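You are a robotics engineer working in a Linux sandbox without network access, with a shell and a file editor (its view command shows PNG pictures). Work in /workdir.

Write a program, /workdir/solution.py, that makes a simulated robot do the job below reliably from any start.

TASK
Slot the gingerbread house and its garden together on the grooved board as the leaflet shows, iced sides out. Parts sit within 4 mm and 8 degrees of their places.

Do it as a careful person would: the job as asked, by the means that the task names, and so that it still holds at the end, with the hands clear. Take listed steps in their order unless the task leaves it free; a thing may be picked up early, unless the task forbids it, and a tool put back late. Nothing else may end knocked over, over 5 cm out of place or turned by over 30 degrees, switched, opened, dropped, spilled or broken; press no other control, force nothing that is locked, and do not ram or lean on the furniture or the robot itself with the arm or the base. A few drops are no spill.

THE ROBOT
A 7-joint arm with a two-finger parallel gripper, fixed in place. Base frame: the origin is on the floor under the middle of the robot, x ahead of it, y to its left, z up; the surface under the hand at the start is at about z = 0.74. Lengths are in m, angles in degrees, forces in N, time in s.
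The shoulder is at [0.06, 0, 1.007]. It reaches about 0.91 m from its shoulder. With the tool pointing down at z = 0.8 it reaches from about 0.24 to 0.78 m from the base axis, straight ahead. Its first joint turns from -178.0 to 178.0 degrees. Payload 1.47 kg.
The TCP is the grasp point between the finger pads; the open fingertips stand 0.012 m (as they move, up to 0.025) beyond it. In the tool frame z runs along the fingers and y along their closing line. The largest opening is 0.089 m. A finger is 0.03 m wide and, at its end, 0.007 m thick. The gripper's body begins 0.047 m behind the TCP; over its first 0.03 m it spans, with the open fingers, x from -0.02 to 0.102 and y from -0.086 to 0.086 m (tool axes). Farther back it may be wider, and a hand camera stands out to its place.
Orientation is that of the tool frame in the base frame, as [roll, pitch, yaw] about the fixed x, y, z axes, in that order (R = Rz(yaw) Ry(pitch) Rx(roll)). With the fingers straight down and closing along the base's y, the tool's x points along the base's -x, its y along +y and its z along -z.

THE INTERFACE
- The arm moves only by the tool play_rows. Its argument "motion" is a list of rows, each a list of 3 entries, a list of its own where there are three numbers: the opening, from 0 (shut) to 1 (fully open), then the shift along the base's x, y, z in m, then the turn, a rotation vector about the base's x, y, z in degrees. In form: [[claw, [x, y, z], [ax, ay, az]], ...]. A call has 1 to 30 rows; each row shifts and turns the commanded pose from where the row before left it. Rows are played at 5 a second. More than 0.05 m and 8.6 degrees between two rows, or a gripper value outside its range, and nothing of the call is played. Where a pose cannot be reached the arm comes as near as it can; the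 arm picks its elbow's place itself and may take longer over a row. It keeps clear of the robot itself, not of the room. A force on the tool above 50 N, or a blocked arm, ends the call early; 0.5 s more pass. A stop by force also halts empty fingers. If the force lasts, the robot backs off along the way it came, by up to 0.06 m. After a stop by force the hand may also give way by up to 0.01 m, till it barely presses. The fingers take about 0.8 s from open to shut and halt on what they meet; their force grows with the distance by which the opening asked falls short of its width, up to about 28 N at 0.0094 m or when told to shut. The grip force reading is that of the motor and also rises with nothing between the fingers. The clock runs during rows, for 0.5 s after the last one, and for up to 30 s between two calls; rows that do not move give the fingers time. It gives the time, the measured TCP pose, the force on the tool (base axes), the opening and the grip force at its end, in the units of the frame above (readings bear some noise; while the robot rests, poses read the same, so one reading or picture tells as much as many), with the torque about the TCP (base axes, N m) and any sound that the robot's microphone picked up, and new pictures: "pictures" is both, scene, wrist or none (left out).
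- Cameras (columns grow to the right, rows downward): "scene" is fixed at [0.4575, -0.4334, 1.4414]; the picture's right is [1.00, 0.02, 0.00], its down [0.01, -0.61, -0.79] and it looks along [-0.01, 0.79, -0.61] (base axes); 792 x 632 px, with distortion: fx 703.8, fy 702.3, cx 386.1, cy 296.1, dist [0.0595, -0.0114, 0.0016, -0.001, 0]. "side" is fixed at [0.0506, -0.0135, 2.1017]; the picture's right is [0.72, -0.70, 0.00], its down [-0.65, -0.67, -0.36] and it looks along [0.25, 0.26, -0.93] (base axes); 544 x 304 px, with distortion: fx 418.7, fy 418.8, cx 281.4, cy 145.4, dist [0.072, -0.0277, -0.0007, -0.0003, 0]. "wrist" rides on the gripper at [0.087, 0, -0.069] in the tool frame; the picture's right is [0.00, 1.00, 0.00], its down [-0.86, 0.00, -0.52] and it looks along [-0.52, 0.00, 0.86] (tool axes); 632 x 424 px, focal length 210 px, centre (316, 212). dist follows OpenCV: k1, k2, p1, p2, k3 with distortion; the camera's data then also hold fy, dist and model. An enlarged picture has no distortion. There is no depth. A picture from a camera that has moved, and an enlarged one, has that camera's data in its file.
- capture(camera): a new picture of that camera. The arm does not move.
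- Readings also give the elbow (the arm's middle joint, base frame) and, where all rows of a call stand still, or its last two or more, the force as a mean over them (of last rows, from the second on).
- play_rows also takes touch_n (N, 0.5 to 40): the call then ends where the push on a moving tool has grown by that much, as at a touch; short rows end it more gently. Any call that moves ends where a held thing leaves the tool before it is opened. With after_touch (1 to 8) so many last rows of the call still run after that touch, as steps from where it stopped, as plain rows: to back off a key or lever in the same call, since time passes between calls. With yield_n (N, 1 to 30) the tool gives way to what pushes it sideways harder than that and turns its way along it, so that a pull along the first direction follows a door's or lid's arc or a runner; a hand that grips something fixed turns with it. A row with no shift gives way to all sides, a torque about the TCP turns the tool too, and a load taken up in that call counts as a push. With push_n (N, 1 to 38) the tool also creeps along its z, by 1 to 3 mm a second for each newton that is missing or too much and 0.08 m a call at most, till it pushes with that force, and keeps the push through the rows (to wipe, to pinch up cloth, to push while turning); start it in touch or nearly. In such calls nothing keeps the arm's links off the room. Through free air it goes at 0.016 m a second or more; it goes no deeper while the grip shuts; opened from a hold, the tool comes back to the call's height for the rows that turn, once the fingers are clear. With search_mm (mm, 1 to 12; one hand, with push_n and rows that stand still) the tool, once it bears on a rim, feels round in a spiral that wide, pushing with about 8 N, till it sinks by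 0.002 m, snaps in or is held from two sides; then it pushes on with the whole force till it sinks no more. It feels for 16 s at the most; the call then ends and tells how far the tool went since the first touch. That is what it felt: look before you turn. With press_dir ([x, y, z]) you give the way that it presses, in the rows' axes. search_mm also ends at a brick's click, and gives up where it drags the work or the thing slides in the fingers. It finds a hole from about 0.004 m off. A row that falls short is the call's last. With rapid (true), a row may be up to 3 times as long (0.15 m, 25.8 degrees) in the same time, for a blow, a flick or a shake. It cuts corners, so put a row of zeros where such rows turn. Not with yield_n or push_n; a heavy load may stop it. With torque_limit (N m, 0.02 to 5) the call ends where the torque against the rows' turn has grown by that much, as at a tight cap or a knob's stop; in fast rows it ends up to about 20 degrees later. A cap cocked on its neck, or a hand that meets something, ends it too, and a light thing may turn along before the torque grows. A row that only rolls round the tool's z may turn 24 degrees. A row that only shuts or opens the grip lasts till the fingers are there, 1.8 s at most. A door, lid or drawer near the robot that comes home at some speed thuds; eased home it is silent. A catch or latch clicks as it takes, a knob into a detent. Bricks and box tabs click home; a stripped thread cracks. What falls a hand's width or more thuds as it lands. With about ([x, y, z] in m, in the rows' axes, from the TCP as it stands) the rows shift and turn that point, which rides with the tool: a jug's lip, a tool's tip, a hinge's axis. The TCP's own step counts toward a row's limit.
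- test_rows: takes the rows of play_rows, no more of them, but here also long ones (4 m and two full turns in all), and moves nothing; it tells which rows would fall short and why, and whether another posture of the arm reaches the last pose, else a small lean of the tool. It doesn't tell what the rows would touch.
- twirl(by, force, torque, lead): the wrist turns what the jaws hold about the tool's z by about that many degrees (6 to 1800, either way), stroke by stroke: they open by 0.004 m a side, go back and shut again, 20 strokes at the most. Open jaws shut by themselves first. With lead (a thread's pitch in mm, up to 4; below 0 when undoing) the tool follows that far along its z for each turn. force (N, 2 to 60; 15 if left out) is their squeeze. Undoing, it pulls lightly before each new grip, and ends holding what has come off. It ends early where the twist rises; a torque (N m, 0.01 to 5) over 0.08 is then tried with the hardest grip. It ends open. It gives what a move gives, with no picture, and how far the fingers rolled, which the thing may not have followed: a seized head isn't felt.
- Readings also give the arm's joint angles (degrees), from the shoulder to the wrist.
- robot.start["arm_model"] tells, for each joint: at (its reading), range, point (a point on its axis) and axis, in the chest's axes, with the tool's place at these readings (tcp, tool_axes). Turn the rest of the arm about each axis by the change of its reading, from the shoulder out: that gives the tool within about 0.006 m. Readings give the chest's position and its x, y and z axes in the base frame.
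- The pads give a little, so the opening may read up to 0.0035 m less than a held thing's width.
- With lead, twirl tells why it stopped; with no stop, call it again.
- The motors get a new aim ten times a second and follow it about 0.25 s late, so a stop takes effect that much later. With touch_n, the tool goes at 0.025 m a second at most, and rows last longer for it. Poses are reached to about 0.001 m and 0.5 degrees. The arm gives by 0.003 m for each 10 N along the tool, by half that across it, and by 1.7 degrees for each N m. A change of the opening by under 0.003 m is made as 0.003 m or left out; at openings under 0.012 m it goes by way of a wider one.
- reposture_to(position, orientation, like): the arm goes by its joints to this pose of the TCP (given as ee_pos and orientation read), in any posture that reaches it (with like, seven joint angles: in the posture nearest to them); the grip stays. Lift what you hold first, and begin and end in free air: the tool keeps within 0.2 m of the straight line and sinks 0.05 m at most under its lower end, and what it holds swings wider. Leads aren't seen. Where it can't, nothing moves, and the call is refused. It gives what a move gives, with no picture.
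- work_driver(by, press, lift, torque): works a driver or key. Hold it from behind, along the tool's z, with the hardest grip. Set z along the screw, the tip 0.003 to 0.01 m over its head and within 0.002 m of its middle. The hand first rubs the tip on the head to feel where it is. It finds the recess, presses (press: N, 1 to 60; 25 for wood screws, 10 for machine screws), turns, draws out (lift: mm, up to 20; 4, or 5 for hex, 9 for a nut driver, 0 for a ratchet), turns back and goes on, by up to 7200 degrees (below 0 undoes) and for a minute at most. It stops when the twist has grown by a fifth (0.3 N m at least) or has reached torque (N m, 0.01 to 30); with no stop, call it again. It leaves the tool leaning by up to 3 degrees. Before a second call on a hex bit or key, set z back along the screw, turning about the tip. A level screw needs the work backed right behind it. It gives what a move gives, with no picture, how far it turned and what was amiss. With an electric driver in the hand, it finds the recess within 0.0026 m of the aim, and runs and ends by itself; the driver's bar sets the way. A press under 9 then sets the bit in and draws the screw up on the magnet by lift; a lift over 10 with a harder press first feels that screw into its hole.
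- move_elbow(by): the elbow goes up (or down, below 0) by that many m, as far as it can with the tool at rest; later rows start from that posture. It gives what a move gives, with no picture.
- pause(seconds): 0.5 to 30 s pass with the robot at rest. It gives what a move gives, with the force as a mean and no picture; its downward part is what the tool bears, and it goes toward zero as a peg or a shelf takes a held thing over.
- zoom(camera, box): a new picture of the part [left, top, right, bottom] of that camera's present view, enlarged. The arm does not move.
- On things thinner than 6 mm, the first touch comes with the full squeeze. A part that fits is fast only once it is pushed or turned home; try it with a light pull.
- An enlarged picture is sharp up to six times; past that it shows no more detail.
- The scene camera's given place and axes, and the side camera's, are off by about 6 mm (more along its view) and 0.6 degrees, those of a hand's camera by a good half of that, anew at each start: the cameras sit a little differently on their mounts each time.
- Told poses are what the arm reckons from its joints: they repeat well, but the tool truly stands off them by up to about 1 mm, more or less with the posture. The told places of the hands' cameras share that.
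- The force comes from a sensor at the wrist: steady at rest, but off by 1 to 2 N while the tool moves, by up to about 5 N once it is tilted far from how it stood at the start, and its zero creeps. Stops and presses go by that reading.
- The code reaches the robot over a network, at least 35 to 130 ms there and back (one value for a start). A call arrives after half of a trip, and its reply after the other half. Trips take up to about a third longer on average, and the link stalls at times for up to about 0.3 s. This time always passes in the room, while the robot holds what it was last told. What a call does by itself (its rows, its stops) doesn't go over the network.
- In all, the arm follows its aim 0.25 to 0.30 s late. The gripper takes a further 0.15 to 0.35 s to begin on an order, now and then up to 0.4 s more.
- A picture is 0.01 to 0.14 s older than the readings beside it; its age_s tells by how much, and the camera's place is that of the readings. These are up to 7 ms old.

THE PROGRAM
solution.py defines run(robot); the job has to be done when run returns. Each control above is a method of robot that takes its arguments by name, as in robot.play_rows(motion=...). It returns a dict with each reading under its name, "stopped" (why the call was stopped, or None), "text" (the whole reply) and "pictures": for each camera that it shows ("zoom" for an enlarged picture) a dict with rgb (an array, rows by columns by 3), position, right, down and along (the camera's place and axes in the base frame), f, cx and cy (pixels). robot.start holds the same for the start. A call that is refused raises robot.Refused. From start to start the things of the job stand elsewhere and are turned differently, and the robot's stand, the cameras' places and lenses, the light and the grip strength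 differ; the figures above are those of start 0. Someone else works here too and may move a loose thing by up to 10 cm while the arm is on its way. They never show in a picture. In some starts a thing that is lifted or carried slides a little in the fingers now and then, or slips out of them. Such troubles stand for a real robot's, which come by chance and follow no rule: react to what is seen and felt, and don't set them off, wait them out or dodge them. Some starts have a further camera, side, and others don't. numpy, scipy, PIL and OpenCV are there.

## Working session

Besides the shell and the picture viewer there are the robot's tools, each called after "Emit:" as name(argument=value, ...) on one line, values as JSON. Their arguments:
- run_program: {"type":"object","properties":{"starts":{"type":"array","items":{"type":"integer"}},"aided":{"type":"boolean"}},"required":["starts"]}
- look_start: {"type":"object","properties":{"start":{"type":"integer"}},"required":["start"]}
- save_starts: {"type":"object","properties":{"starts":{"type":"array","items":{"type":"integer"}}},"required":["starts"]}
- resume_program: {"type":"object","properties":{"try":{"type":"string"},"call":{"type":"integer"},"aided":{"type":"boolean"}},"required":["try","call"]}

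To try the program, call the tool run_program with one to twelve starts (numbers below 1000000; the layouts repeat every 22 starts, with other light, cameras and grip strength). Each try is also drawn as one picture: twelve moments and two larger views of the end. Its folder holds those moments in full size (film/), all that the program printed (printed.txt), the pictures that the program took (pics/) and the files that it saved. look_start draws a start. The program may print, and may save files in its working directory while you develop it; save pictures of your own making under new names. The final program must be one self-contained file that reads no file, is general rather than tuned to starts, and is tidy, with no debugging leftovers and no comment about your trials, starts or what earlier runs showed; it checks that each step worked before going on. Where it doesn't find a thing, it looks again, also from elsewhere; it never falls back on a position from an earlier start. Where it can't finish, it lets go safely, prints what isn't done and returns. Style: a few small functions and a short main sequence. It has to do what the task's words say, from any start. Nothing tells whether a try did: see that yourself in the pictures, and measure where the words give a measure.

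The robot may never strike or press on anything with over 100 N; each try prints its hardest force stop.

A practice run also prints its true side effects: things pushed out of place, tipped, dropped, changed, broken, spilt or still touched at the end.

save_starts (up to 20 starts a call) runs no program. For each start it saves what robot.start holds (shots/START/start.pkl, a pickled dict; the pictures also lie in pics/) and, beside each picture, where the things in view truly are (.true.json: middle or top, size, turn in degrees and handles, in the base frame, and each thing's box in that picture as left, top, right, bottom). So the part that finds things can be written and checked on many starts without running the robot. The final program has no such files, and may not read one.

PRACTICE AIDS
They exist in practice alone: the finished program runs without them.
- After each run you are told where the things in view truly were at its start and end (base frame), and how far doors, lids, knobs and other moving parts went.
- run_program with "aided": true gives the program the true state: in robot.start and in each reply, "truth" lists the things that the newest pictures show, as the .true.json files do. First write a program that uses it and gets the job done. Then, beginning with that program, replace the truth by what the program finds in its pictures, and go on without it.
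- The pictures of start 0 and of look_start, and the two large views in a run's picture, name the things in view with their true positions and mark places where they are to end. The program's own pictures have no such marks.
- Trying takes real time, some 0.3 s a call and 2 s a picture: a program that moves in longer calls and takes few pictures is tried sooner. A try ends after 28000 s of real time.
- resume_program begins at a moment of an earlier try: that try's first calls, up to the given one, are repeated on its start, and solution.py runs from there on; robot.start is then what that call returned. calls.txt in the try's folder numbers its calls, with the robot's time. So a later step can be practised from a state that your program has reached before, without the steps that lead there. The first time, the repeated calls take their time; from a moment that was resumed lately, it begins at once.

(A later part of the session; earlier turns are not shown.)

Emit:
run_program(starts=[30,44,47,53], aided=true)

```text
start 30: the program ran to its end; ended at 576 s after 233 calls; force stops 0; side effects: none; picture: runs/041_start30/film.png
truly, at the start (base frame, m): grooved board middle [0.459, -0.229, 0.749], turned 76.0 degrees; gingerbread fence middle [0.309, 0.104, 0.767], turned -84.0 degrees; gingerbread dog middle [0.365, 0.108, 0.778], turned -84.0 degrees; gingerbread wall middle [0.42, 0.115, 0.787], turned -84.0 degrees; gingerbread roof middle [0.476, 0.121, 0.79], turned -84.0 degrees; gingerbread door gable middle [0.532, 0.127, 0.815], turned -84.0 degrees; gingerbread fence middle [0.331, -0.574, 0.767], turned -78.0 degrees; gingerbread short tree middle [0.382, -0.562, 0.781], turned -78.0 degrees; gingerbread tall tree middle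 [0.434, -0.551, 0.797], turned -78.0 degrees; gingerbread wall middle [0.486, -0.54, 0.787], turned -78.0 degrees; gingerbread roof middle [0.538, -0.528, 0.79], turned -78.0 degrees; gingerbread window gable middle [0.59, -0.517, 0.815], turned -78.0 degrees; gingerbread chimney middle [0.642, 0.102, 0.762], turned 101.0 degrees; cooling rack middle [0.42, 0.115, 0.75], turned -84.0 degrees; leaflet middle [0.809, -0.185, 0.873], turned -98.0 degrees
truly, at the end (base frame, m): grooved board middle [0.459, -0.229, 0.749], turned 76.0 degrees; gingerbread fence middle [0.309, 0.104, 0.767], turned -84.0 degrees; gingerbread dog middle [0.365, 0.108, 0.778], turned -84.0 degrees; gingerbread wall middle [0.704, 0.262, 0.743], turned -157.0 degrees; gingerbread roof middle [0.476, 0.121, 0.79], turned -84.0 degrees; gingerbread door gable middle [0.465, -0.278, 0.817], turned 76.0 degrees; gingerbread fence middle [0.331, -0.574, 0.767], turned -78.0 degrees; gingerbread short tree middle [0.382, -0.562, 0.781], turned -78.0 degrees; gingerbread tall tree middle [0.434, -0.551, 0.797], turned -78.0 degrees; gingerbread wall middle [0.486, -0.54, 0.787], turned -78.0 degrees; gingerbread roof middle [0.538, -0.528, 0.79], turned -78.0 degrees; gingerbread window gable middle [0.383, -0.257, 0.817], turned -104.0 degrees; gingerbread chimney middle [0.642, 0.102, 0.762], turned 101.0 degrees; cooling rack middle [0.42, 0.115, 0.75], turned -84.0 degrees
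Looking for the door gable: let fall.
Looking for the wall: let fall.
Stopped: the rack was not found. Not in place: wall, wall, roof, roof, chimney, short tree, tall tree, fence, fence, dog.

start 44: the program ran to its end; ended at 1323 s after 543 calls; force stops 0; side effects: none; picture: runs/041_start44/film.png
truly, at the start (base frame, m): grooved board middle [0.391, 0.315, 0.749], turned -143.0 degrees; gingerbread fence middle [0.159, 0.476, 0.767], turned -26.0 degrees; gingerbread dog middle [0.185, 0.526, 0.778], turned -26.0 degrees; gingerbread wall middle [0.209, 0.577, 0.787], turned -26.0 degrees; gingerbread roof middle [0.234, 0.628, 0.79], turned -26.0 degrees; gingerbread door gable middle [0.259, 0.678, 0.815], turned -26.0 degrees; gingerbread fence middle [0.578, 0.054, 0.767], turned -45.0 degrees; gingerbread short tree middle [0.616, 0.091, 0.781], turned -45.0 degrees; gingerbread tall tree middle [0.654, 0.128, 0.797], turned -45.0 degrees; gingerbread wall middle [0.692, 0.165, 0.787], turned -45.0 degrees; gingerbread roof middle [0.73, 0.202, 0.79], turned -45.0 degrees; gingerbread window gable middle [0.767, 0.24, 0.815], turned -45.0 degrees; gingerbread chimney middle [0.364, 0.514, 0.762], turned -51.0 degrees; cooling rack middle [0.673, 0.147, 0.75], turned -45.0 degrees
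truly, at the end (base frame, m): grooved board middle [0.391, 0.315, 0.749], turned -143.0 degrees; gingerbread fence middle [0.428, 0.443, 0.769], turned -143.0 degrees; gingerbread dog middle [0.28, 0.294, 0.78], turned -143.0 degrees; gingerbread wall middle [0.475, 0.348, 0.789], turned 127.0 degrees; gingerbread roof middle [0.469, 0.344, 0.855], turned 127.0 degrees; gingerbread door gable middle [0.416, 0.356, 0.817], turned -143.0 degrees; gingerbread fence middle [0.332, 0.371, 0.769], turned 37.0 degrees; gingerbread short tree middle [0.34, 0.221, 0.783], turned 36.0 degrees; gingerbread tall tree middle [0.34, 0.22, 0.799], turned 127.0 degrees; gingerbread wall middle [0.409, 0.297, 0.789], turned -53.0 degrees; gingerbread roof middle [0.415, 0.302, 0.855], turned -53.0 degrees; gingerbread window gable middle [0.467, 0.289, 0.817], turned 37.0 degrees; gingerbread chimney middle [0.458, 0.302, 0.901], turned -143.0 degrees; cooling rack middle [0.209, 0.577, 0.75], turned -26.0 degrees
Looking for the window gable: let fall.
Looking for the door gable: let fall.
Looking for the chimney: let fall.
Looking for the short tree: let fall.
Looking for the short tree: it slipped out of the fingers.
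Looking for the tall tree: let fall.
Looking for the dog: let fall.

start 47: the program ran to its end; ended at 952 s after 427 calls; force stops 0; side effects: none; picture: runs/041_start47/film.png
truly, at the start (base frame, m): grooved board middle [0.48, -0.044, 0.749], turned -60.0 degrees; gingerbread fence middle [0.338, 0.25, 0.767], turned -91.0 degrees; gingerbread dog middle [0.394, 0.248, 0.778], turned -91.0 degrees; gingerbread wall middle [0.45, 0.248, 0.787], turned -91.0 degrees; gingerbread roof middle [0.507, 0.247, 0.79], turned -91.0 degrees; gingerbread door gable middle [0.563, 0.246, 0.815], turned -91.0 degrees; gingerbread fence middle [0.349, -0.402, 0.767], turned -71.0 degrees; gingerbread short tree middle [0.399, -0.384, 0.781], turned -71.0 degrees; gingerbread tall tree middle [0.45, -0.367, 0.797], turned -71.0 degrees; gingerbread wall middle [0.5, -0.35, 0.787], turned -71.0 degrees; gingerbread roof middle [0.55, -0.333, 0.79], turned -71.0 degrees; gingerbread window gable middle [0.6, -0.315, 0.815], turned -71.0 degrees; gingerbread chimney middle [0.358, 0.394, 0.762], turned -114.0 degrees; cooling rack middle [0.45, 0.248, 0.75], turned -91.0 degrees
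truly, at the end (base frame, m): grooved board middle [0.48, -0.044, 0.749], turned -60.0 degrees; gingerbread fence middle [0.377, 0.05, 0.753], turned -64.0 degrees; gingerbread dog middle [0.394, 0.248, 0.778], turned -91.0 degrees; gingerbread wall middle [0.459, 0.044, 0.789], turned -151.0 degrees; gingerbread roof middle [0.465, 0.038, 0.855], turned -150.0 degrees; gingerbread door gable middle [0.444, -0.014, 0.817], turned -60.0 degrees; gingerbread fence middle [0.349, -0.402, 0.767], turned -71.0 degrees; gingerbread short tree middle [0.568, -0.107, 0.783], turned -60.0 degrees; gingerbread tall tree middle [0.569, -0.108, 0.799], turned 30.0 degrees; gingerbread wall middle [0.502, -0.029, 0.789], turned 30.0 degrees; gingerbread roof middle [0.498, -0.022, 0.855], turned -150.0 degrees; gingerbread window gable middle [0.517, 0.029, 0.817], turned 120.0 degrees; gingerbread chimney middle [0.503, 0.021, 0.901], turned -60.0 degrees; cooling rack middle [0.45, 0.248, 0.75], turned -91.0 degrees
Looking for the wall: let fall.
Looking for the roof: let fall.
Looking for the fence: let fall.
Stopped: the wall was not found again. Not in place: wall, fence, fence, dog.

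start 53: the program ran to its end; ended at 1050 s after 447 calls; force stops 0; side effects: none; picture: runs/041_start53/film.png
truly, at the start (base frame, m): grooved board middle [0.481, -0.099, 0.749], turned 163.0 degrees; gingerbread fence middle [0.317, 0.126, 0.767], turned -74.0 degrees; gingerbread dog middle [0.371, 0.141, 0.778], turned -74.0 degrees; gingerbread wall middle [0.425, 0.158, 0.787], turned -74.0 degrees; gingerbread roof middle [0.479, 0.173, 0.79], turned -74.0 degrees; gingerbread door gable middle [0.533, 0.189, 0.815], turned -74.0 degrees; gingerbread fence middle [0.383, -0.381, 0.767], turned -84.0 degrees; gingerbread short tree middle [0.436, -0.376, 0.781], turned -84.0 degrees; gingerbread tall tree middle [0.489, -0.37, 0.797], turned -84.0 degrees; gingerbread wall middle [0.541, -0.365, 0.787], turned -84.0 degrees; gingerbread roof middle [0.594, -0.36, 0.79], turned -84.0 degrees; gingerbread window gable middle [0.647, -0.355, 0.815], turned -84.0 degrees; gingerbread chimney middle [0.544, 0.305, 0.762], turned 14.0 degrees; cooling rack middle [0.425, 0.158, 0.75], turned -74.0 degrees; leaflet middle [0.814, -0.097, 0.873], turned -84.0 degrees
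truly, at the end (base frame, m): grooved board middle [0.481, -0.099, 0.749], turned 163.0 degrees; gingerbread fence middle [0.605, -0.053, 0.769], turned 163.0 degrees; gingerbread dog middle [0.399, -0.022, 0.78], turned 163.0 degrees; gingerbread wall middle [0.558, -0.147, 0.789], turned 73.0 degrees; gingerbread roof middle [0.55, -0.145, 0.855], turned 73.0 degrees; gingerbread door gable middle [0.529, -0.095, 0.817], turned 163.0 degrees; gingerbread fence middle [0.49, -0.018, 0.769], turned -17.0 degrees; gingerbread short tree middle [0.375, -0.114, 0.783], turned -17.0 degrees; gingerbread tall tree middle [0.374, -0.113, 0.799], turned 73.0 degrees; gingerbread wall middle [0.477, -0.124, 0.789], turned -107.0 degrees; gingerbread roof middle [0.485, -0.126, 0.855], turned -107.0 degrees; gingerbread window gable middle [0.505, -0.176, 0.817], turned -17.0 degrees; gingerbread chimney middle [0.51, -0.159, 0.901], turned 163.0 degrees; cooling rack middle [0.423, 0.157, 0.75], turned -74.0 degrees; cooling rack middle [0.515, -0.368, 0.75], turned -84.0 degrees
Looking for the door gable: let fall.
Looking for the wall: let fall.
```

```bash
cd /workdir && cat runs/041_start30/dev.log | cut -c1-220 | tail -40; echo ------; tail -32 runs/041_start47/dev.log | cut -c1-220
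```

```text
  reach n=100 True [1.2 -0.0 -1.2]
  held n=102 w 71.3/75.6
  measure n=105 board 0.91 true-est [-0.4 -0.3 -0.9] yaw -0 tilt 5
  touch n=109 [-0.3 -0.4 0.8 -0.1 -0.1 -0.2]
  measure n=119 door gable 0.12 true-est [-0.6 18.7 -1.9] yaw -0 tilt 21
  iced -0.032
  identify n=135 door gable True 0.80 [443 -272 813] [467 -278 752] normal [-0.91 0.22 -0.36] true-est [0.1 1.2 -0.1] yaw -0 tilt 21
  review n=135 1
  in place False [-0.7 22.7 -3.0 -21.3 -0.3 -0.2]
  plan F36 > board 30 depth 12
  measure n=138 door gable 0.92 true-est [-1.1 0.6 0.1] yaw -0 tilt 21
  held n=141 w 5.6/7.0
  measure n=143 board 0.91 true-est [-1.2 0.3 -0.1] yaw -0 tilt 0
  touch n=146 [0.4 0.2 0.2 0.0 -0.2 0.1]
  measure n=156 door gable 0.76 true-est [-0.2 0.1 1.4] yaw -0 tilt 0
  in place True [-0.8 0.1 0.2 -0.2 0.1 0.2]
== wall n=156
  plan F0 > board 0 depth 100
  measure n=159 wall 0.86 true-est [0.5 -0.6 -0.0] yaw 0 tilt 0
  held n=162 w 5.6/7.0
   ! 164 None ['heard: thud'] t 393.5
  LET FALL at [417 -152 985]
  iced -0.152
  identify n=183 wall True 0.95 [383 -81 754] [417 -65 760] normal [-0.17 0.02 0.99] true-est [0.4 -0.9 0.7] yaw 0 tilt 97
  review n=183 4
  plan E17 > rack 65 depth 12
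  measure n=187 wall 0.92 true-est [0.1 -0.1 0.5] yaw 0 tilt 97
  reach n=190 True [-0.6 0.1 1.2]
  held n=192 w 73.6/78.0
  measure n=195 rack 0.40 true-est [-1.4 7.2 0.0] yaw 7 tilt 89
  measure n=195 rack 0.40 true-est [-1.4 7.2 0.0] yaw 7 tilt 89
  recognise rack False [420.3 115.5 748.0]
  recognise rack False [420.3 115.5 748.0]
  recognise rack True [420.6 115.7 748.0]
  measure n=210 rack 0.40 true-est [-2.2 8.5 -0.8] yaw 5 tilt 89
  measure n=210 rack 0.40 true-est [-2.2 8.5 -0.8] yaw 5 tilt 89
  recognise rack False [420.6 115.7 748.0]
  recognise rack False [420.6 115.7 748.0]
  recognise rack False [420.6 115.7 748.0]
  recognise rack False [420.6 115.7 748.0]
------
  held n=301 w 34.3/36.0
  measure n=303 board 0.88 true-est [0.2 0.1 0.7] yaw -1 tilt 0
  touch n=306 [0.2 0.6 -0.2 -0.1 -0.2 -0.1]
  measure n=316 chimney 0.89 true-est [-0.2 1.1 -0.6] yaw 0 tilt 0
  in place True [-0.4 0.3 -0.1 -2.3 -0.0 0.3]
== short tree n=316
  plan F20 > board 20 depth 12
  measure n=319 short tree 0.67 true-est [0.5 -1.1 -0.0] yaw -0 tilt 0
  held n=322 w 6.0/7.0
  measure n=324 board 0.95 true-est [0.4 -0.6 0.3] yaw 0 tilt 0
  touch n=327 [-0.0 -0.3 -0.1 0.1 -0.2 0.1]
  measure n=337 short tree 0.82 true-est [-0.1 -0.3 1.4] yaw -0 tilt 0
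  in place True [0.3 -0.3 0.2 -0.4 -0.4 0.3]
== tall tree n=337
  plan F10 > board 10 depth 67
  measure n=340 tall tree 0.61 true-est [0.1 -1.5 -0.0] yaw -0 tilt 0
  held n=343 w 6.0/7.0
  measure n=345 board 0.87 true-est [-0.6 -1.1 0.0] yaw 0 tilt 0
  touch n=349 [0.2 -0.6 -0.2 -0.2 -0.1 0.3]
  measure n=359 tall tree 0.90 true-est [0.6 -0.6 -0.2] yaw 0 tilt 0
  in place True [-0.4 -1.0 -0.1 0.3 0.1 0.3]
== fence n=359
  plan F10 > board 11 depth 12
  measure n=362 fence 0.65 true-est [-0.1 -0.0 0.0] yaw 0 tilt 0
  held n=365 w 6.0/7.0
   ! 367 None ['heard: thud'] t 851.1
  LET FALL at [347 22 865]
  identify n=386 fence True 0.97 [377 49 753] [360 41 753] normal [-0.06 -0.01 1.00] true-est [0.7 -0.8 0.5] yaw -180 tilt 90
  review n=386 7
  measure n=394 wall 0.54 true-est [-0.0 1.5 0.1] yaw 1 tilt 0
  measure n=418 wall 0.65 true-est [0.3 2.9 -1.0] yaw -1 tilt 0
  measure n=426 wall 0.23 true-est [-17.4 -0.5 3.3] yaw 0 tilt 0
```

```bash
cd /workdir && cat src/d_table.py
```

```text
# ---------------------------------------------------------------- what stands where

SEEN = 0.45                             # a thing is there if this share of its outline is met
CLEAR = 0.65                            # and surely so, if this share is
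FIXED = (0, 0, 0, 0, 0, 0)
STAND_ERROR = (6, 6, 10, 0.6, 0.6, 0.6)


class Table:
    """The things found so far, and the corners of the table's top."""

    def __init__(self, arm):
        self.arm, self.things = arm, []
        self.board = make_board()
        self.corners = self.walls = np.zeros((0, 3))

    def family(self, root):
        return [root] + [thing for thing in self.things if thing.parent is root]

    def others(self, *left_out):
        return [thing for thing in self.things if thing not in left_out]

    def parts(self, *left_out):
        return [thing for thing in self.others(*left_out) if 'brown' in thing.solids]

    def holders(self):
        return [thing for thing in self.things if thing.grooves]

    def cloud(self, near, *left_out, radius=330):
        points = np.vstack([self.walls] + [moved(thing.pose, thing.cloud) for thing in self.others(*left_out)])
        return points[norm(points[:, :2] - near[:2, 3], axis=1) < radius]

    def top(self):
        return max([TABLE_Z + 140] + [moved(thing.pose, thing.cloud)[:, 2].max()
                                      for thing in self.things if thing.name != 'leaflet'])

    def go_to(self, goal):
        """Brings the empty hand to a pose, over the top of everything."""
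        self.arm.travel(goal, self.top() + 30 + max(hang(tool, self.arm.opening) for tool in (self.arm.aim, goal)))

    def off_walls(self, tool):
        """The pose, swung about the robot toward the board as far as it takes to keep off the walls."""
        turn = math.copysign(3, to_polar(self.board.pose)[0] - to_polar(tool)[0])
        for _ in range(30):
            if clearance(tool, self.arm.opening, self.walls) > 29:
                break
            tool = turned(tool, turn * UP, SHOULDER)
        return tool

    def overview(self, bearing, spread, radius=450):
        """Pictures of the table from high up, to both sides of the bearing."""
        side = 1 if to_polar(self.arm.aim)[0] > bearing else -1
        views = []
        for offset in (side * spread, 0, -side * spread):
            self.arm.travel(self.off_walls(from_polar(bearing + offset, radius, 1050, lean_in=5 - radius / 10)), 1050)
            views.append(self.arm.look())
        return views

    def look_round(self, point, span=None, spread=130):
        """Pictures of a point from four sides; with a span, enlarged ones."""
        bearing, radius = to_polar(pose(*point))[:2]
        height = self.top() + 90
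        cloud = self.cloud(pose(*point), radius=600)
        views = []
        for aside, out in ((spread, 0), (0, 0.7 * spread), (-spread, 0), (0, -0.7 * spread)):
            for inward in (110, 160, 210, 260):
                reach = np.clip(radius + out - inward, 330, 620)
                eye = from_polar(bearing + math.degrees(aside / radius) * (1.4 - inward / 275), reach, height,
                                 lean_in=max(out / 7 - 18, (300 - reach) / 5))
                if clearance(eye, self.arm.opening, cloud) > 29:
                    break
            self.arm.through(self.arm.route(self.arm.aim, self.off_walls(eye), height))
            views.append(self.arm.look_closely('wrist', point, span) if span else self.arm.look())
        return views

    def recognise(self, root, views, centre, radius, freedom=()):
        """Searches the pictures for a thing that stands on the table. Tells whether its outline is truly there."""
        family, before = self.family(root), root.local
        passed_over = self.others(*family)
        small = root.name == 'chimney'
        for _ in range(3 if small else 1):
            found, fits = search(family, views, centre, radius, min(5 if small else 8, radius / 25), passed_over), []
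            for turn in (0, 45, 90, 135) if small else (0,):
                root.local = found @ pose(rz=turn)
                met = fit(views, self.things, {root: (8, 8, 0, 0, 0, 20 if small else 6), **dict(freedom)},
                          (8, 5, 3) if small else (14, 7, 4, 3))
                fits.append((np.median(list(met.values())), root.local))
            share, root.local = max(fits, key=lambda tried: tried[0])
            if share > SEEN:
                return True
            passed_over.append(Thing('decoy', root.solids, root.pose))
        root.local = before
        return False

    def find(self, family, views, centre, radius, freedom=()):
        """Adds a thing, looking again from other places until it is found."""
        self.things = self.others(*family) + family
        for elsewhere in ((45, 330), (15, 450), (65, 400), None):
            if self.recognise(family[0], views, centre, radius, freedom):
                return
            if elsewhere:
                views = self.overview(to_polar(pose(*centre))[0], *elsewhere)
        raise Trouble(f'the {family[0].name} was not found')

    def map_top(self, views):
        """Finds the corners of the table's top, and takes there to be walls along its far edges."""
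        grid = level_grid(self.board.pose[:3, 3], 900, 10)
        clear = [1 - view.covered(self.things).astype(np.float32) for view in views]
        bare = survey_map(views, [view.maps['table'] for view in views], clear, grid, TABLE_Z) > 0.45
        bare = cv2.morphologyEx(np.uint8(bare), cv2.MORPH_OPEN, np.ones((5, 5), np.uint8))
        patches = cv2.connectedComponents(bare)[1]
        things = np.vstack([moved(thing.pose, thing.cloud)[:, :2] for thing in self.things])
        beside = patches[cKDTree(things).query(grid[..., :2], distance_upper_bound=40)[0] < 40]
        points = np.vstack([grid[np.isin(patches, beside[beside > 0]), :2], things])
        self.corners = cv2.boxPoints(cv2.minAreaRect(points.astype(np.float32)))
        self.walls = np.array([(*a + (b - a) * along / norm(b - a), z)
                               for a, b in zip(self.corners, np.roll(self.corners, -1, 0)) if a[0] * b[1] > a[1] * b[0]
                               for along in np.arange(-300, norm(b - a) + 300, 25) for z in range(TABLE_Z, 1300, 25)])

    def survey(self):
        """Finds everything, and measures on the board how the cameras truly sit."""
        arm, board = self.arm, self.board
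        first = [arm.view(camera, arm.robot.start['pictures'][camera]) for camera in arm.cameras]
        mount = {arm.cameras['wrist']: (4, 4, 5, 0.5, 0.5, 0.5)}
        board.local = search([board], first, (450, 0), 750, 8, [])
        views = self.overview(to_polar(board.pose)[0], 30)
        scene = arm.look('scene')
        self.find([board], views + [scene], board.pose[:3, 3], 300, {**mount, arm.cameras['scene']: STAND_ERROR})
        bearing, radius = to_polar(board.pose)[:2]
        near = []
        for roll in (-120, -40, 40, 120):
            arm.travel(from_polar(bearing, radius - 30, 930, roll), 930)
            near.append(arm.look())
        fit(views + near, [board], {board: (8, 8, 0.7, 0.2, 0.2, 4), **mount}, (12, 6, 3, 3))
        self.map_top(views + near)
        centre = board.pose[:3, 3]
        for rack in RACKS:
            self.find(make_rack(*rack), views, centre, 560)
        self.find([make_leaflet()], views, centre, 400)
        self.find([make_part('chimney', pose(z=TABLE_Z))], views, centre, 650)
        roots = {thing: FIXED for thing in self.things if thing.parent is None}
        fit([scene], self.things, {arm.cameras['scene']: STAND_ERROR, **roots}, (16, 8, 3, 3))
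        self.map_top(views + near)

    def measure(self, thing, views):
        """Fits a thing, and what it stands in, to pictures. Gives the share of its outline that was met."""
        before = {member: member.local for member in (thing.parent, thing) if member}
        share, best = 0, before
        for reaches in ((3, 3), (12, 6, 3)):
            met = fit(views, self.things, {member: member.slack for member in before}, reaches)[thing]
            if met > share * 1.15:
                share, best = met, {member: member.local for member in before} if met > SEEN else before
            for member in before:
                member.local = before[member]
        for member in before:
            member.local = best[member]
        return share

    def track(self, thing):
        """Measures a thing from where the hand is. If it is gone, finds it anew and returns False."""
        views = [self.arm.look()]
        root = thing.parent or thing
        if self.measure(thing, views) > SEEN:
            return True
        if root.grooves and self.measure(root, views) < SEEN:
            self.find(self.family(root), views, root.pose[:3, 3], 130)
        elif not thing.grooves and filled(thing, thing.pose, views, [views[0].maps['brown']]) > 0.7:
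            return True                         # seen edge on, a part shows little of its outline
        elif not thing.grooves and (thing.slack != FLAT or not self.recognise(thing, views, thing.pose[:3, 3], 130)):
            self.locate(thing)
        return False

    def confirm(self, part):
        """Takes a close look. Tells whether a part is about where it is thought to be, and measures it if so."""
        views = self.look_round(moved(part.pose, part.middle), part.span, 110)
        part.slack = LOOSE
        if self.measure(part, views) < CLEAR:
            return False
        settle(part, self.holders())
        return True

    def best_fit(self, part, views, guesses):
        """The share of its outline that is met, and the pose, where a part fits best near one of the guesses."""
        before, fits = part.pose, []
        for guess in guesses:
            part.hand_over(part.parent, guess)
            fits.append((fit(views, self.things, {part: (6, 4, 4, 5, 5, 5)}, (16, 8, 4))[part], part.pose))
        part.hand_over(part.parent, before)
        return max(fits, key=lambda tried: tried[0])

    def explain(self, part, views, place, guesses):
        """The share of its outline that is met, and the pose, where a part best explains what is seen at a place."""
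        maps = [stray(view, self.parts(part), self.corners) for view in views]
        slid = [guess @ pose(x) for guess in guesses for x in (0, -12, 12)
                if norm(moved(guess, part.middle) - place) < 90]
        share, found = self.best_fit(part, views, slid + tumble(part, views, maps, place))
        other = self.best_fit(part, views, [found @ turn for turn in lookalikes(part)])
        share, found = other if other[0] > share + 0.03 else (share, found)
        twin = any(norm(moved(thing.pose, part.middle) - moved(found, part.middle)) < 15
                   for thing in self.parts(part) if thing.kind == part.kind)
        return share if filled(part, found, views, maps) > 0.12 and not twin else 0, found

    def locate(self, part, *guesses):
        """Finds a part, whichever way it lies; the guesses are poses that it may well have. Gives the wide views."""
        guesses = [part.pose, *guesses]
        leaflet = [thing for thing in self.things if thing.name == 'leaflet']    # its pictures are brown too
        for centre, spread in ((moved(part.pose, part.middle), 130), (self.board.pose[:3, 3], 280)):
            views = self.look_round(centre, None, spread)
            maps = [stray(view, self.parts(part) + leaflet, self.corners) for view in views]
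            places = list(itertools.islice(sightings(views, maps, centre), 3))
            fits = [self.explain(part, views, place, guesses) for place in places]
            for (share, rough), place in sorted(zip(fits, places), key=lambda tried: -tried[0][0]):
                if self.identify(part, moved(rough, part.middle) if share else place, [rough] + guesses):
                    return views
        for guess in guesses:                   # it may be all but hidden among the others
            part.hand_over(None, guess)
            if self.confirm(part):
                return views
        self.things.remove(part)
        raise Trouble(f'the {part.name} was not found again')

    def identify(self, part, place, guesses):
        """Takes a close look at what lies at a place. Tells whether it is the part, and measures it if so."""
        views = self.look_round(place, part.span)
        share, found = self.explain(part, views, place, guesses)
        if share < CLEAR:
            return False
        before = part.pose
        part.hand_over(None, found)
        if part.kind in ONE_SIDED:
            unturned = min(apart(before, found @ pose(rz=turn))[1] for turn in (0, 180)) < 20
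            if iced_behind(part, views, self.parts(part)) > 0.025 * unturned * (found[:3, 1] @ before[:3, 1]):
                part.local = found @ pose(rz=180)
        settle(part, self.holders())
        return True

    def review(self, parts, views):
        """Finds anew those of the parts that the views show to have been pushed or knocked away."""
        for part in parts:
            share = fit(views, self.things, {part: (0.1,) * 6}, (4,))[part]
            better, guess = self.best_fit(part, views, [part.pose @ pose(x) for x in (0, -20, 20)])
            gone, pushed = share < 0.3 and better < SEEN, better > share + 0.15 and max(apart(guess, part.pose)) > 5
            if (gone or pushed) and not self.confirm(part):
                self.locate(part, guess)
```

```bash
cd /workdir && cat src/b_vision.py
```

```text
# ---------------------------------------------------------------- vision

LAYERS = ('icing', 'brown', 'green', 'wood', 'white')       # each is taken to hide those after it
TABLE_HUE = (-0.2, 0.13)


def ramp(value, low, high):
    return np.clip((value - low) / (high - low), 0, 1)


def hues(rgb):
    """The logarithms of red and of blue over green."""
    smooth = cv2.GaussianBlur(rgb, (0, 0), 0.8) + 4
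    return np.log(smooth[..., 0] / smooth[..., 1]), np.log(smooth[..., 2] / smooth[..., 1])


def white_balance(rgb):
    """The gains that bring the table, the bluest large surface in a picture, to its usual colour."""
    red, blue = hues(np.float32(rgb))
    lit = rgb[..., 1] > 50
    table = lit & (blue - red > np.percentile((blue - red)[lit], 90))
    for _ in range(5):
        hue = np.median(red[table]), np.median(blue[table])
        table = lit & (np.hypot(red - hue[0], blue - hue[1]) < 0.06)
    return np.float32(np.exp([TABLE_HUE[0] - hue[0], 0, TABLE_HUE[1] - hue[1]]))


def colour_maps(rgb):
    """How well each pixel fits each material, from 0 to 1."""
    red, blue = hues(rgb)
    brown = ramp(red + 0.6 * blue, 0.02, 0.14) * ramp(red, 0.2, 0.35)
    table = ramp(blue - red, 0.08, 0.26) * ramp(blue, -0.08, 0.02)
    white = (1 - table) * ramp(np.hypot(red, blue), 0.34, 0.2) * ramp(rgb[..., 1], 50, 90)
    return {'brown': brown, 'white': white, 'icing': white, 'table': table * ramp(abs(rgb[..., 1] - 125), 95, 70),
            'green': ramp(-red - blue, 0.2, 0.55) * ramp(-red, 0.05, 0.2),
            'wood': (1 - brown) * ramp(-blue, 0.12, 0.28) * ramp(red, 0, 0.1)}


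class Camera(Thing):
    """How a camera sits on its carrier, and how its colours are put right."""

    def __init__(self, picture, carrier):
        told = np.stack([picture[key] for key in ('right', 'down', 'along', 'position')], 1) * (1, 1, 1, 1000)
        super().__init__('camera', {}, inv(carrier) @ np.vstack([told, (0, 0, 0, 1)]))
        self.gains = white_balance(picture['rgb'])


class View:
    """A picture by a camera that rides on a carrier; blockers are convex solids that hide things from it."""

    def __init__(self, picture, camera, carrier, blockers):
        self.rgb = picture['rgb'] * camera.gains
        self.maps = colour_maps(self.rgb)
        self.focal = np.array([picture['f'], picture.get('fy', picture['f'])])
        self.centre = np.array([picture['cx'], picture['cy']]) - 0.5
        self.radial = picture.get('dist', (0, 0))[:2]
        self.size = np.array(self.rgb.shape[1::-1])
        self.camera, self.carrier, self.blockers = camera, carrier, blockers

    @property
    def pose(self):
        return self.carrier @ self.camera.local

    def project(self, frame, points):
        """Pixels of points given in a frame; what lies behind the camera falls far outside."""
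        seen = moved(inv(self.pose) @ frame, points)
        flat = seen[..., :2] / np.maximum(seen[..., 2:], 1)
        square = np.minimum((flat ** 2).sum(-1, keepdims=True), 1.5)
        return flat * (1 + self.radial[0] * square + self.radial[1] * square ** 2) * self.focal + self.centre

    def facing(self, thing):
        """The direction from a thing to the camera, in the thing's axes."""
        toward = moved(inv(thing.pose), self.pose[:3, 3])
        return toward / norm(toward)

    def covered(self, things=()):
        """Mask of what the hand and these things hide."""
        mask = np.zeros(self.size[::-1], np.uint8)
        solids = [moved(thing.pose, solid) for thing in things for group in thing.solids.values() for solid in group]
        for solid in self.blockers + solids:
            pixels = self.project(np.eye(4), solid.reshape(-1, 3)).clip(-9e4, 9e4)
            cv2.fillConvexPoly(mask, cv2.convexHull(pixels.astype(np.int32)), 1)
        return mask


def sample(image, pixels, border=cv2.BORDER_REPLICATE):
    pixels = pixels.astype(np.float32)
    return cv2.remap(image, pixels[..., 0], pixels[..., 1], cv2.INTER_LINEAR, borderMode=border)


def in_front(view, frame, solid):
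    """The part of a prism that lies in front of the lens."""
    depths = moved(inv(view.pose) @ frame, solid)[..., 2].min(0) - 25
    kept = []
    for i, depth in enumerate(depths):
        if (depth > 0) != (depths[i - 1] > 0):
            kept.append(solid[:, i] + (solid[:, i - 1] - solid[:, i]) * depth / (depth - depths[i - 1]))
        if depth > 0:
            kept.append(solid[:, i])
    return np.reshape(kept, (-1, 2, 3)).swapaxes(0, 1)


def contour(view, frame, solid, mask):
    """Paints a prism into the mask. Returns points on its contour and the contour's normals in the picture."""
    solid = in_front(view, frame, solid)
    corners, count = view.project(frame, solid), solid.shape[1]
    if not count or np.abs(corners).max() > 5e4:
        return np.zeros((0, 3)), np.zeros((0, 2))
    i = np.arange(count)
    j = (i + 1) % count
    faces = [corners[0], corners[1, ::-1], *np.stack([corners[0, j], corners[0, i], corners[1, i], corners[1, j]], 1)]
    for face in faces:
        cv2.fillPoly(mask, [np.round(face * 16).astype(np.int32)], 1, shift=4)
    facing = np.array([cv2.contourArea(face.astype(np.float32), True) > 0 for face in faces])
    sides = facing[2:]
    a, b = np.vstack([np.c_[i, j][sides != facing[0]], np.c_[i, j][sides != facing[1]] + count,
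                      np.c_[j, j + count][sides != sides[j]]]).T
    corners, solid = corners.reshape(-1, 2), solid.reshape(-1, 3)
    along = corners[b] - corners[a]
    counts = np.minimum((norm(along, axis=1) + 1) // 5, 200).astype(int)
    edge = np.repeat(np.arange(len(a)), counts)
    t = ((np.arange(len(edge)) - np.repeat(np.cumsum(counts) - counts, counts) + 0.5) / counts[edge])[:, None]
    normals = along[edge, ::-1] * (1, -1) / norm(along[edge], axis=1, keepdims=True)
    return solid[a[edge]] * (1 - t) + solid[b[edge]] * t, normals


def outlines(view, things):
    """Yields (thing, colour, points, pixels, outward normals) where a thing should border on another colour."""
    hidden = view.covered()
    for colour in LAYERS:
        mask = np.zeros_like(hidden)
        found = [(thing, [contour(view, thing.pose, solid, mask) for solid in thing.solids[colour]])
                 for thing in things if colour in thing.solids and (colour != 'icing' or view.facing(thing)[2] > 0.2)]
        blocked = cv2.dilate(hidden, np.ones((7, 7), np.uint8))
        for thing, pieces in found:
            points, normals = (np.vstack(column) for column in zip(*pieces))
            pixels = view.project(thing.pose, points)
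            keep = ((pixels > 6) & (pixels < view.size - 7)).all(1)
            if colour == 'brown' and thing.parent is not None and thing.parent.grooves:
                keep &= moved(thing.local, points)[:, 2] > 12                    # a foot is behind rails
            if colour == 'white':
                keep &= points[:, 2] > -1                                        # the board's side may lie in shade
            points, pixels, normals = points[keep], pixels[keep], normals[keep]
            at = lambda image, shift: image[tuple(np.round(pixels + shift * normals).astype(int).T[::-1])].astype(int)
            outward = (at(mask, -2) - at(mask, 2)) * (1 - at(blocked, 0))
            keep = outward != 0
            if keep.any():
                yield thing, colour, points[keep], pixels[keep], (normals * outward[:, None])[keep]
        hidden |= mask


def find_edges(view, colour, pixels, normals, reach):
    """How far along each normal the colour truly ends, and whether it was seen to."""
    steps = np.arange(-reach - 5, reach + 5.1, 0.5)
    probes = pixels[:, None] + steps[:, None] * normals[:, None]
    fall = cv2.filter2D(sample(view.maps[colour], probes), -1, np.sign(np.arange(6., -7, -1))[None] / 6)
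    best = 10 + np.argmax((fall * (1 - 0.3 * (steps / reach) ** 2))[:, 10:-10], 1)
    rows = np.arange(len(pixels))
    window = sample(view.rgb, probes)[rows[:, None], best[:, None] + np.arange(-6, 7)]
    contrast = window[:, :2].mean(1) - window[:, -2:].mean(1)
    slope = np.einsum('nkc,nc->nk', -np.diff(window, axis=1), contrast).clip(0) ** 2
    return steps[best] + slope @ np.arange(-2.75, 3, 0.5) / (slope.sum(1) + 1e-9), fall[rows, best] > 0.35


def fit(views, things, freedom, reaches=(12, 6, 3)):
    """Moves the things in freedom ({thing: likely x, y, z, rx, ry, rz}) till the outlines meet the pictures.

    Returns for each thing the share of its outline that was met; of a hidden thing, 0.4."""
    first = {thing: thing.local for thing in freedom}
    scale = np.concatenate([np.array(likely, float) for likely in freedom.values()])
    free = scale > 0
    watched = [thing for thing in things if thing in freedom or thing.parent in freedom]

    def errors(guess, matches):
        steps = np.zeros(len(scale))
        steps[free] = guess * scale[free]
        for thing, step in zip(freedom, steps.reshape(-1, 6)):
            thing.local = first[thing] @ pose(*step)
        return [((view.project(thing.pose, points) - goals) * normals).sum(1)
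                for view, thing, points, goals, normals in matches]

    def costs(guess, matches, softness):
        miss = np.concatenate(errors(guess, matches) + [np.zeros(0)]) / softness
        return np.r_[np.sign(miss) * np.sqrt(np.log1p(miss ** 2)), guess * 1.5]

    guess = np.zeros(free.sum())
    for reach in reaches:
        matches, expected, met = [], dict.fromkeys(things, 0), dict.fromkeys(things, 0)
        for view in views:
            for thing, colour, points, pixels, normals in outlines(view, things):
                if thing in watched:
                    unit = max(1, 0.85 * view.focal[0] / norm((thing.pose - view.pose)[:3, 3]))      # a pixel, or a mm
                    shift, seen = find_edges(view, colour, pixels, normals, reach * unit)
                    shift += 0.45 * unit * (colour == 'brown')                  # its rim is too dark to count
                    goals = pixels + shift[:, None] * normals
                    matches.append((view, thing, points[seen], goals[seen], normals[seen] / unit))
                    expected[thing] += len(points)
        guess = least_squares(costs, guess, args=(matches, max(0.7, reach / 5)), max_nfev=10).x
        for match, miss in zip(matches, errors(guess, matches)):
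            met[match[1]] += (np.abs(miss) < 1.5).sum()
    return {thing: (met[thing] + 4) / (expected[thing] + 10) for thing in watched}


def clues(family):
    """Flat layers (colour, height, points) of a thing and its riders, and of the bare table round it."""
    root = family[0]
    layers = {}
    for thing in family:
        for colour, points in thing.points.items():
            points = moved(inv(root.pose) @ thing.pose, points)
            points = points[(points[:, 2] < 140) & ((points[:, 2] > 0) | (colour != 'brown'))]
            band = np.ceil(points[:, 2] / 20)
            for level in np.unique(band):
                layers.setdefault((colour, level), []).append(points[band == level])
    found = [(colour, root.pose[2, 3] + np.vstack(group)[:, 2].mean(), np.vstack(group)[:, :2])
             for (colour, _), group in layers.items()]
    ring = np.vstack([np.linspace(a, b, 15) for a, b in zip(root.surround, root.surround[1:])])
    return found + [('table', TABLE_Z, ring)]


def level_grid(centre, radius, cell):
    span = np.arange(-radius, radius, cell)
    return np.concatenate(np.meshgrid(centre[0] + span, centre[1] + span, [0]), axis=2)


def survey_map(views, images, weights, grid, height):
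    """The weighted mean, over the views, of what their images show at a level grid."""
    pixels = [view.project(pose(z=height), grid) for view in views]
    total = sum(sample(i * w, p, cv2.BORDER_CONSTANT) for i, w, p in zip(images, weights, pixels))
    return total / (0.3 + sum(sample(w, p, cv2.BORDER_CONSTANT) for w, p in zip(weights, pixels)))


def search(family, views, centre, radius, cell, known):
    """Tries every place and heading on the table round centre, passing over what is known. Gives the best pose."""
    layers = clues(family)
    half = int(max(norm(points, axis=1).max() for _, _, points in layers) / cell) + 2
    grid = level_grid(centre, radius + half * cell, cell)
    clear = [1 - view.covered(known).astype(np.float32) for view in views]
    evidence = [survey_map(views, [view.maps[colour] for view in views], clear, grid, z) for colour, z, _ in layers]
    best = (0, family[0].pose)
    for heading in range(0, 360, 5):
        scores = {}
        for (colour, _, points), layer in zip(layers, evidence):
            kernel = np.zeros((2 * half + 1, 2 * half + 1), np.float32)
            cells = np.round(points @ pose(rz=heading)[:2, :2].T / cell).astype(int) + half
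            np.add.at(kernel, tuple(cells.T[::-1]), 1 / len(points))
            scores.setdefault(colour, []).append(cv2.filter2D(layer, -1, kernel, borderType=cv2.BORDER_CONSTANT))
        total = np.prod([np.mean(group, 0) + 0.3 * (colour == 'green') for colour, group in scores.items()], 0)
        total *= norm(grid[..., :2] - centre[:2], axis=2) < radius
        at = np.unravel_index(total.argmax(), total.shape)
        if total[at] > best[0]:
            best = (total[at], pose(*grid[at][:2], family[0].pose[2, 3], rz=heading))
    return best[1]


def stray(view, known, corners):
    """A map of gingerbread that nothing known explains: 1 there, -1 elsewhere, 0 where it cannot be told."""
    pixels = np.dstack(np.meshgrid(*map(np.arange, view.size)))
    rays = np.insert((pixels - view.centre) / view.focal, 2, 1, axis=2) @ view.pose[:3, :3].T
    edges = np.insert(corners, 2, TABLE_Z, 1) - view.pose[:3, 3]
    sides = np.cross(edges, np.roll(edges, -1, 0))
    on_top = (rays @ sides.T * (sides @ edges.mean(0)) > 0).all(2)                # the floor may be brown too
    blocked = cv2.dilate(view.covered(known), np.ones((5, 5), np.uint8))
    return np.minimum(2 * view.maps['brown'] - 1, on_top) * (1 - blocked)


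def sightings(views, maps, centre):
    """Places where the views' maps agree on stray gingerbread, the largest first."""
    grid = level_grid(centre, 600, 6)
    heights = TABLE_Z + np.arange(6, 180, 12)
    maps = [cv2.dilate(image, np.ones((5, 5), np.uint8)) for image in maps]      # so that mere slivers meet too
    votes = np.array([sum(sample(image, view.project(pose(z=z), grid), cv2.BORDER_CONSTANT)
                          for view, image in zip(views, maps)) - (z - TABLE_Z) / 400 for z in heights])
    score = cv2.GaussianBlur((votes.max(0) - 1.2).clip(0), (0, 0), 3)
    while score.max() > 0.04:
        at = np.unravel_index(score.argmax(), score.shape)
        yield grid[at] + (0, 0, heights[votes[:, at[0], at[1]].argmax()])
        score *= norm(grid - grid[at], axis=2) > 100


def surface(part):
    """Points strewn over a part's brown surface, about its middle, with their normals."""
    random = np.random.default_rng(0)
    outline, half = np.array(OUTLINES[part.kind], float), part.cloud[:, 1].max()
    along = np.roll(outline, -1, 0) - outline
    rim = np.vstack([np.linspace((*a, *step), (*a + step, *step), round(norm(step) * half / 2), endpoint=False)
                     for a, step in zip(outline, along) if 'icing' not in part.solids or a[1] + step[1] / 2 < 42])
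    outward = rim[:, :1:-1] * (1, -1) * np.sign(cv2.contourArea(np.float32(outline), True))
    spots = [np.c_[np.insert(rim[:, :2], 1, random.uniform(-half, half, len(rim)), 1), np.insert(outward, 1, 0, 1)]]
    spots += [[(x, side * half, z, 0, side, 0) for x, z in inside(outline, 2)] for side in (1, -1)]
    spots = random.choice(np.vstack(spots), 300, replace=False)
    return spots[:, :3] - part.middle, spots[:, 3:] / norm(spots[:, 3:], axis=1, keepdims=True)


def coverage(points, normals, turns, places, views, maps):
    """How much stray gingerbread a surface covers at each of many poses, less what else it covers."""
    spread, total = points @ turns.transpose(0, 2, 1) + places[:, None], 0
    for view, image in zip(views, maps):
        toward = np.einsum('ni,nij->nj', view.pose[:3, 3] - places, turns)
        areas = (toward @ normals.T).clip(0) / norm(toward, axis=1, keepdims=True) ** 3
        total += (areas * sample(image, view.project(np.eye(4), spread), cv2.BORDER_CONSTANT)).sum(1)
    return total


def filled(part, at, views, maps):
    """The share of what a part would cover at a pose that the maps show to be gingerbread."""
    covered = functools.partial(coverage, *surface(part), at[None, :3, :3], moved(at, [part.middle]), views)
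    return covered([image.clip(0) for image in maps])[0] / (covered([np.ones_like(image) for image in maps])[0] + 1e-9)


def tumble(part, views, maps, centre):
    """Tries a part every way round near centre. Gives a few distinct poses that cover most stray gingerbread."""
    random = np.random.default_rng(0)
    points, normals = surface(part)

    def judge(turns, places):
        places[:, 2] = np.maximum(places[:, 2], TABLE_Z - (turns[:, 2] @ points.T).min(1))
        return coverage(points, normals, turns, places, views, maps)

    angles = random.uniform(-180, 180, (3000, 3))
    angles[:2000, :2] = random.choice((-90, 0, 90, 180), (2000, 2))
    turns = Rotation.from_euler('yxz', angles, degrees=True).as_matrix()
    places = centre + random.normal(size=(3000, 3)) * (15, 15, 30)
    scores = judge(turns, places)
    for size in np.geomspace(14, 1.5, 7):
        for _ in range(6 + int(40 / size)):
            steps = random.normal(size=(len(scores), 6)) * size * random.random((len(scores), 1))
            new = Rotation.from_rotvec(steps[:, 3:], degrees=True).as_matrix() @ turns, places + steps[:, :3]
            new_scores = judge(*new)
            better = new_scores > scores
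            turns[better], places[better], scores[better] = new[0][better], new[1][better], new_scores[better]
        best = np.argsort(-scores)[:int(0.55 * len(scores))]
        turns, places, scores = turns[best], places[best], scores[best]
    distinct = []
    for turn, place in zip(turns, places):
        at = np.vstack([np.c_[turn, place - turn @ part.middle], (0, 0, 0, 1)])
        if all(max(apart(at, other)) > 12 for other in distinct):
            distinct.append(at)
    return distinct[:8]


def lookalikes(part):
    """The turns about its middle after which a part fills about the same space."""
    turns = [pose(rx=180), pose(ry=180), pose(rz=180)]
    if part.kind == 'chimney':
        sides = [pose(ry=ry) for ry in (0, 90, 180, 270)] + [pose(rx=90), pose(rx=270)]
        turns = [side @ pose(rz=rz) for side in sides for rz in (0, 90)]
    return [pose(*part.middle) @ turn @ pose(*-part.middle) for turn in turns]


def iced_behind(part, views, others):
    """How much the views speak for the icing being on a part's +y face; below zero, they speak for its -y face."""
    patch = np.stack(np.meshgrid(np.arange(-30, 30, 0.5), 0, np.arange(22, 60, 0.5)), -1)[0]
    evidence = 0
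    for view in views:
        toward = moved(inv(part.pose), view.pose[:3, 3]) - part.middle
        side = np.sign(toward[1])
        pixels = view.project(part.pose, patch + (0, side * THICK / 2, 0))
        before = [other for other in others if moved(inv(part.pose) @ other.pose, other.middle)[1] * side > 0]
        clear = sample(1 - cv2.dilate(view.covered(before), np.ones((9, 9), np.uint8)), pixels, cv2.BORDER_CONSTANT) > 0
        if clear.any():
            green = sample(view.rgb[..., 1], pixels)[clear]
            iced = (green > 1.5 * np.median(green)).mean()
            evidence += side * (iced - 0.045) * clear.mean() * (toward[1] / norm(toward)) ** 2
    return evidence
```

```bash
cd /workdir && cat show.py ov.py dev.py; head -30 runs/041_start30/dev.log | cut -c1-200
```

```text
from dev import *
def show(r,a,b):
    for n,name,k,rep in r.calls:
        if a<=n<=b:
            m=k.get('motion')
            print(n,name,len(m) if m else '',m[0][0] if m else '',{x:y for x,y in k.items() if x!='motion'},np.round(np.array(rep.get('ee_pos',[0]))*1e3,1),rep.get('orientation'),'w',rep.get('width'),'gf',rep.get('grasp_force'),'F',rep.get('wrist_force'),str(rep.get('stopped'))[:50],rep.get('joint angles'))
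if __name__=='__main__':
    r=Run(sys.argv[1]); show(r,int(sys.argv[2]),int(sys.argv[3]))
from dev import *
r=Run(sys.argv[1]); ns=list(map(int,sys.argv[2:])); ims=[]
for n in ns:
    t,part=r.table(n); ims.append(overlay(r.view(t,n),t.things))
mosaic(ims,2,'v')
import sys,time,pickle,glob
exec(''.join(open(f).read() for f in sorted(glob.glob('/workdir/src/*.py'))))
from lib_dev import mosaic,save
def tp(t): return pose(t['centre'][0]*1e3,t['centre'][1]*1e3,0,rz=t['yaw'])
def yaw(P): return math.degrees(math.atan2(P[1,0],P[0,0]))
def err(P,Q,sym=360):
    y=(yaw(P)-yaw(Q)+sym/2)%sym-sym/2
    return '%5.1f %5.1f'%(norm(P[:2,3]-Q[:2,3]),y)
class Fake:
    def __init__(s,start): s.start=start
def survey_data(s):
    d=pickle.load(open(f'/workdir/runs/008_start{s}/log.pkl','rb'))
    arm=Arm(Fake(d['start'])); V={}
    V['start']=[arm.view(c,d['start']['pictures'][c]) for c in arm.cameras]
    tr={}
    for e in d['log']:
        arm.hand.local=e['tool']; arm.width=e['width']
        V.setdefault(e['tag'],[]).append(arm.view(e['cam'],e['pic']))
        for t in e['truth'] or []: tr[(t['name'],tuple(t['centre']))]=t
    return arm,V,list(tr.values())
def overlay(view,things,scale=1):
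    im=cv2.resize(view.rgb.clip(0,255).astype(np.uint8),None,fx=scale,fy=scale,interpolation=cv2.INTER_CUBIC)
    im[cv2.resize(view.covered(),None,fx=scale,fy=scale,interpolation=cv2.INTER_NEAREST)>0,2]=160
    for thing,colour,points,pixels,normals in outlines(view,things):
        for p in pixels: cv2.circle(im,tuple(np.round(((p+0.5)*scale-0.5)*16).astype(int)),12,(255,255,0) if colour=='brown' else (255,0,255),-1,cv2.LINE_AA,4)
    return im
class Run:
        s.path=path if path.startswith('/') else '/workdir/runs/'+path
        d=pickle.load(open(s.path+'/looks.pkl','rb')); s.looks=d['looks']; s.calls=d['calls']; s.start=d['start']
        import lib_dev
        s.start['pictures']={c:lib_dev.pic(f'{s.path}/pics/000_{c}.png') for c in ('wrist','scene')}
    def index(s,n): return [i for i,l in enumerate(s.looks) if l['n']==n][0]
    def table(s,n):
        L=s.looks[s.index(n)]; arm=Arm(Fake(s.start)); t=Table(arm)
        arm.hand.local=arm.aim=L['hand']; arm.width=L['width']
        for k,v in L['cams'].items(): arm.cameras[k].local=v
        racks=list(RACKS)
        for name,par,local in L['things']:
            x=t.board if name=='board' else make_rack(*racks.pop(0))[0] if name=='rack' else make_leaflet() if name=='leaflet' else make_part(name,local)
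            x.local=local; t.things.append(x)
        al=t.things+[arm.hand]
        for x,(name,par,local) in zip(t.things,L['things']): x.parent=None if par is None else al[par]
        for x,k in zip(t.things,L.get('slack',[])): x.slack=k
        if 'room' in L: t.corners,t.walls=L['room']
        return t,(t.things[L['part']] if L['part'] is not None else None)
    def view(s,t,n):
        L=s.looks[s.index(n)]; p=dict(L['meta']); f=sorted(glob.glob(f'{s.path}/pics/*.png'),key=lambda f:int(f.split('/')[-1].split('_')[0]))[-len(s.looks):][s.index(n)]
        p['rgb']=cv2.imread(f)[:,:,::-1].copy(); t.arm.hand.local=L['hand']; t.arm.width=L['width']
        return t.arm.view(L['cam'],p)
    def list(s):
        return [(l['n'],l['cam'][0],l['stage'],l['things'][l['part']][0] if l['part'] is not None else None) for l in s.looks]
def mid(part):
    c=np.vstack([s.reshape(-1,3) for g in part.solids.values() for s in g]); return (c.min(0)+c.max(0))/2
def true_err(part,truth):
    P=part.pose; m=moved(P,mid(part)); c=[t for t in truth or [] if t['name'].endswith(part.name)]
    if not c: return np.full(3,np.nan)
    t=min(c,key=lambda t:norm(np.array(t['centre'])*1e3-m))
    return P[:3,:3].T@(np.array(t['centre'])*1e3-m)
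def six(P): return np.round(np.r_[P[:3,3],turn_between(np.eye(4),P)],1)
np.set_printoptions(suppress=True,linewidth=200)
def misses(view,things,part,scale=1):
    im=cv2.resize(view.rgb.clip(0,255).astype(np.uint8),None,fx=scale,fy=scale,interpolation=cv2.INTER_CUBIC); a=b=0
    tol=max(1.5,view.focal[0]/norm((part.pose-view.pose)[:3,3]))
    for thing,colour,points,pixels,normals in outlines(view,things):
        if thing is part:
            sh,seen=find_edges(view,colour,pixels,normals,3)
            for p,s,k in zip(pixels,sh,seen): cv2.circle(im,tuple(np.round(((p+0.5)*scale-0.5)*16).astype(int)),20,(0,255,0) if k and abs(s)<tol else (255,255,0) if k else (255,0,255),-1,cv2.LINE_AA,4); a+=k and abs(s)<tol; b+=1
    cv2.putText(im,'%d/%d'%(a,b),(5,25),0,0.8,(255,255,255),2)
    return im
drops {1: 0.47, 2: 0.53, 4: 0.44, 6: 0.75}
  recognise rack False [0.0 0.0 748.0]
survey n=23 board [459.6 -229.2 750.0 0.1 0.1 76.2]
== window gable n=23
  plan F20 > board 20 depth 12
  measure n=26 window gable 0.83 true-est [-0.0 0.7 -0.5] yaw -0 tilt 0
  held n=29 w 5.9/7.0
  measure n=31 board 0.90 true-est [0.1 0.3 0.3] yaw -0 tilt 0
  touch n=34 [0.7 0.7 -0.1 -0.0 -0.1 0.1]
  measure n=44 window gable 0.95 true-est [0.0 -0.3 1.2] yaw -0 tilt 0
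  in place True [0.2 -0.3 -0.2 0.1 0.0 -0.1]
== door gable n=44
  plan F0 > board 0 depth 12
  measure n=47 door gable 0.84 true-est [-0.4 -0.4 -0.5] yaw 0 tilt 0
  held n=50 w 5.6/7.0
   ! 52 None ['heard: thud'] t 121.2
  LET FALL at [498 -103 974]
  iced 0.183
  identify n=71 door gable True 0.95 [529 -3 745] [523 -70 744] normal [-0.00 0.00 -1.00] true-est [-0.6 0.5 0.2] yaw 0 tilt 90
  review n=71 5
  plan E45 > None 45 depth 0
  measure n=74 door gable 0.91 true-est [-0.9 0.2 0.4] yaw 0 tilt 90
  reach n=77 True [1.2 -0.0 -1.0]
  held n=79 w 71.3/75.6
  no touch n=84 [-0.8 2.5 -0.0 -0.1 0.2 0.0]
  measure n=94 door gable 0.91 true-est [-0.7 -0.5 0.2] yaw 0 tilt 90
  in place False [294.6 -76.7 -73.7 -75.4 59.0 -59.1]
  plan E40 > board 45 depth 12
  measure n=97 door gable 0.93 true-est [-0.6 0.0 -0.3] yaw -0 tilt 90
  reach n=100 True [1.2 -0.0 -1.2]
```

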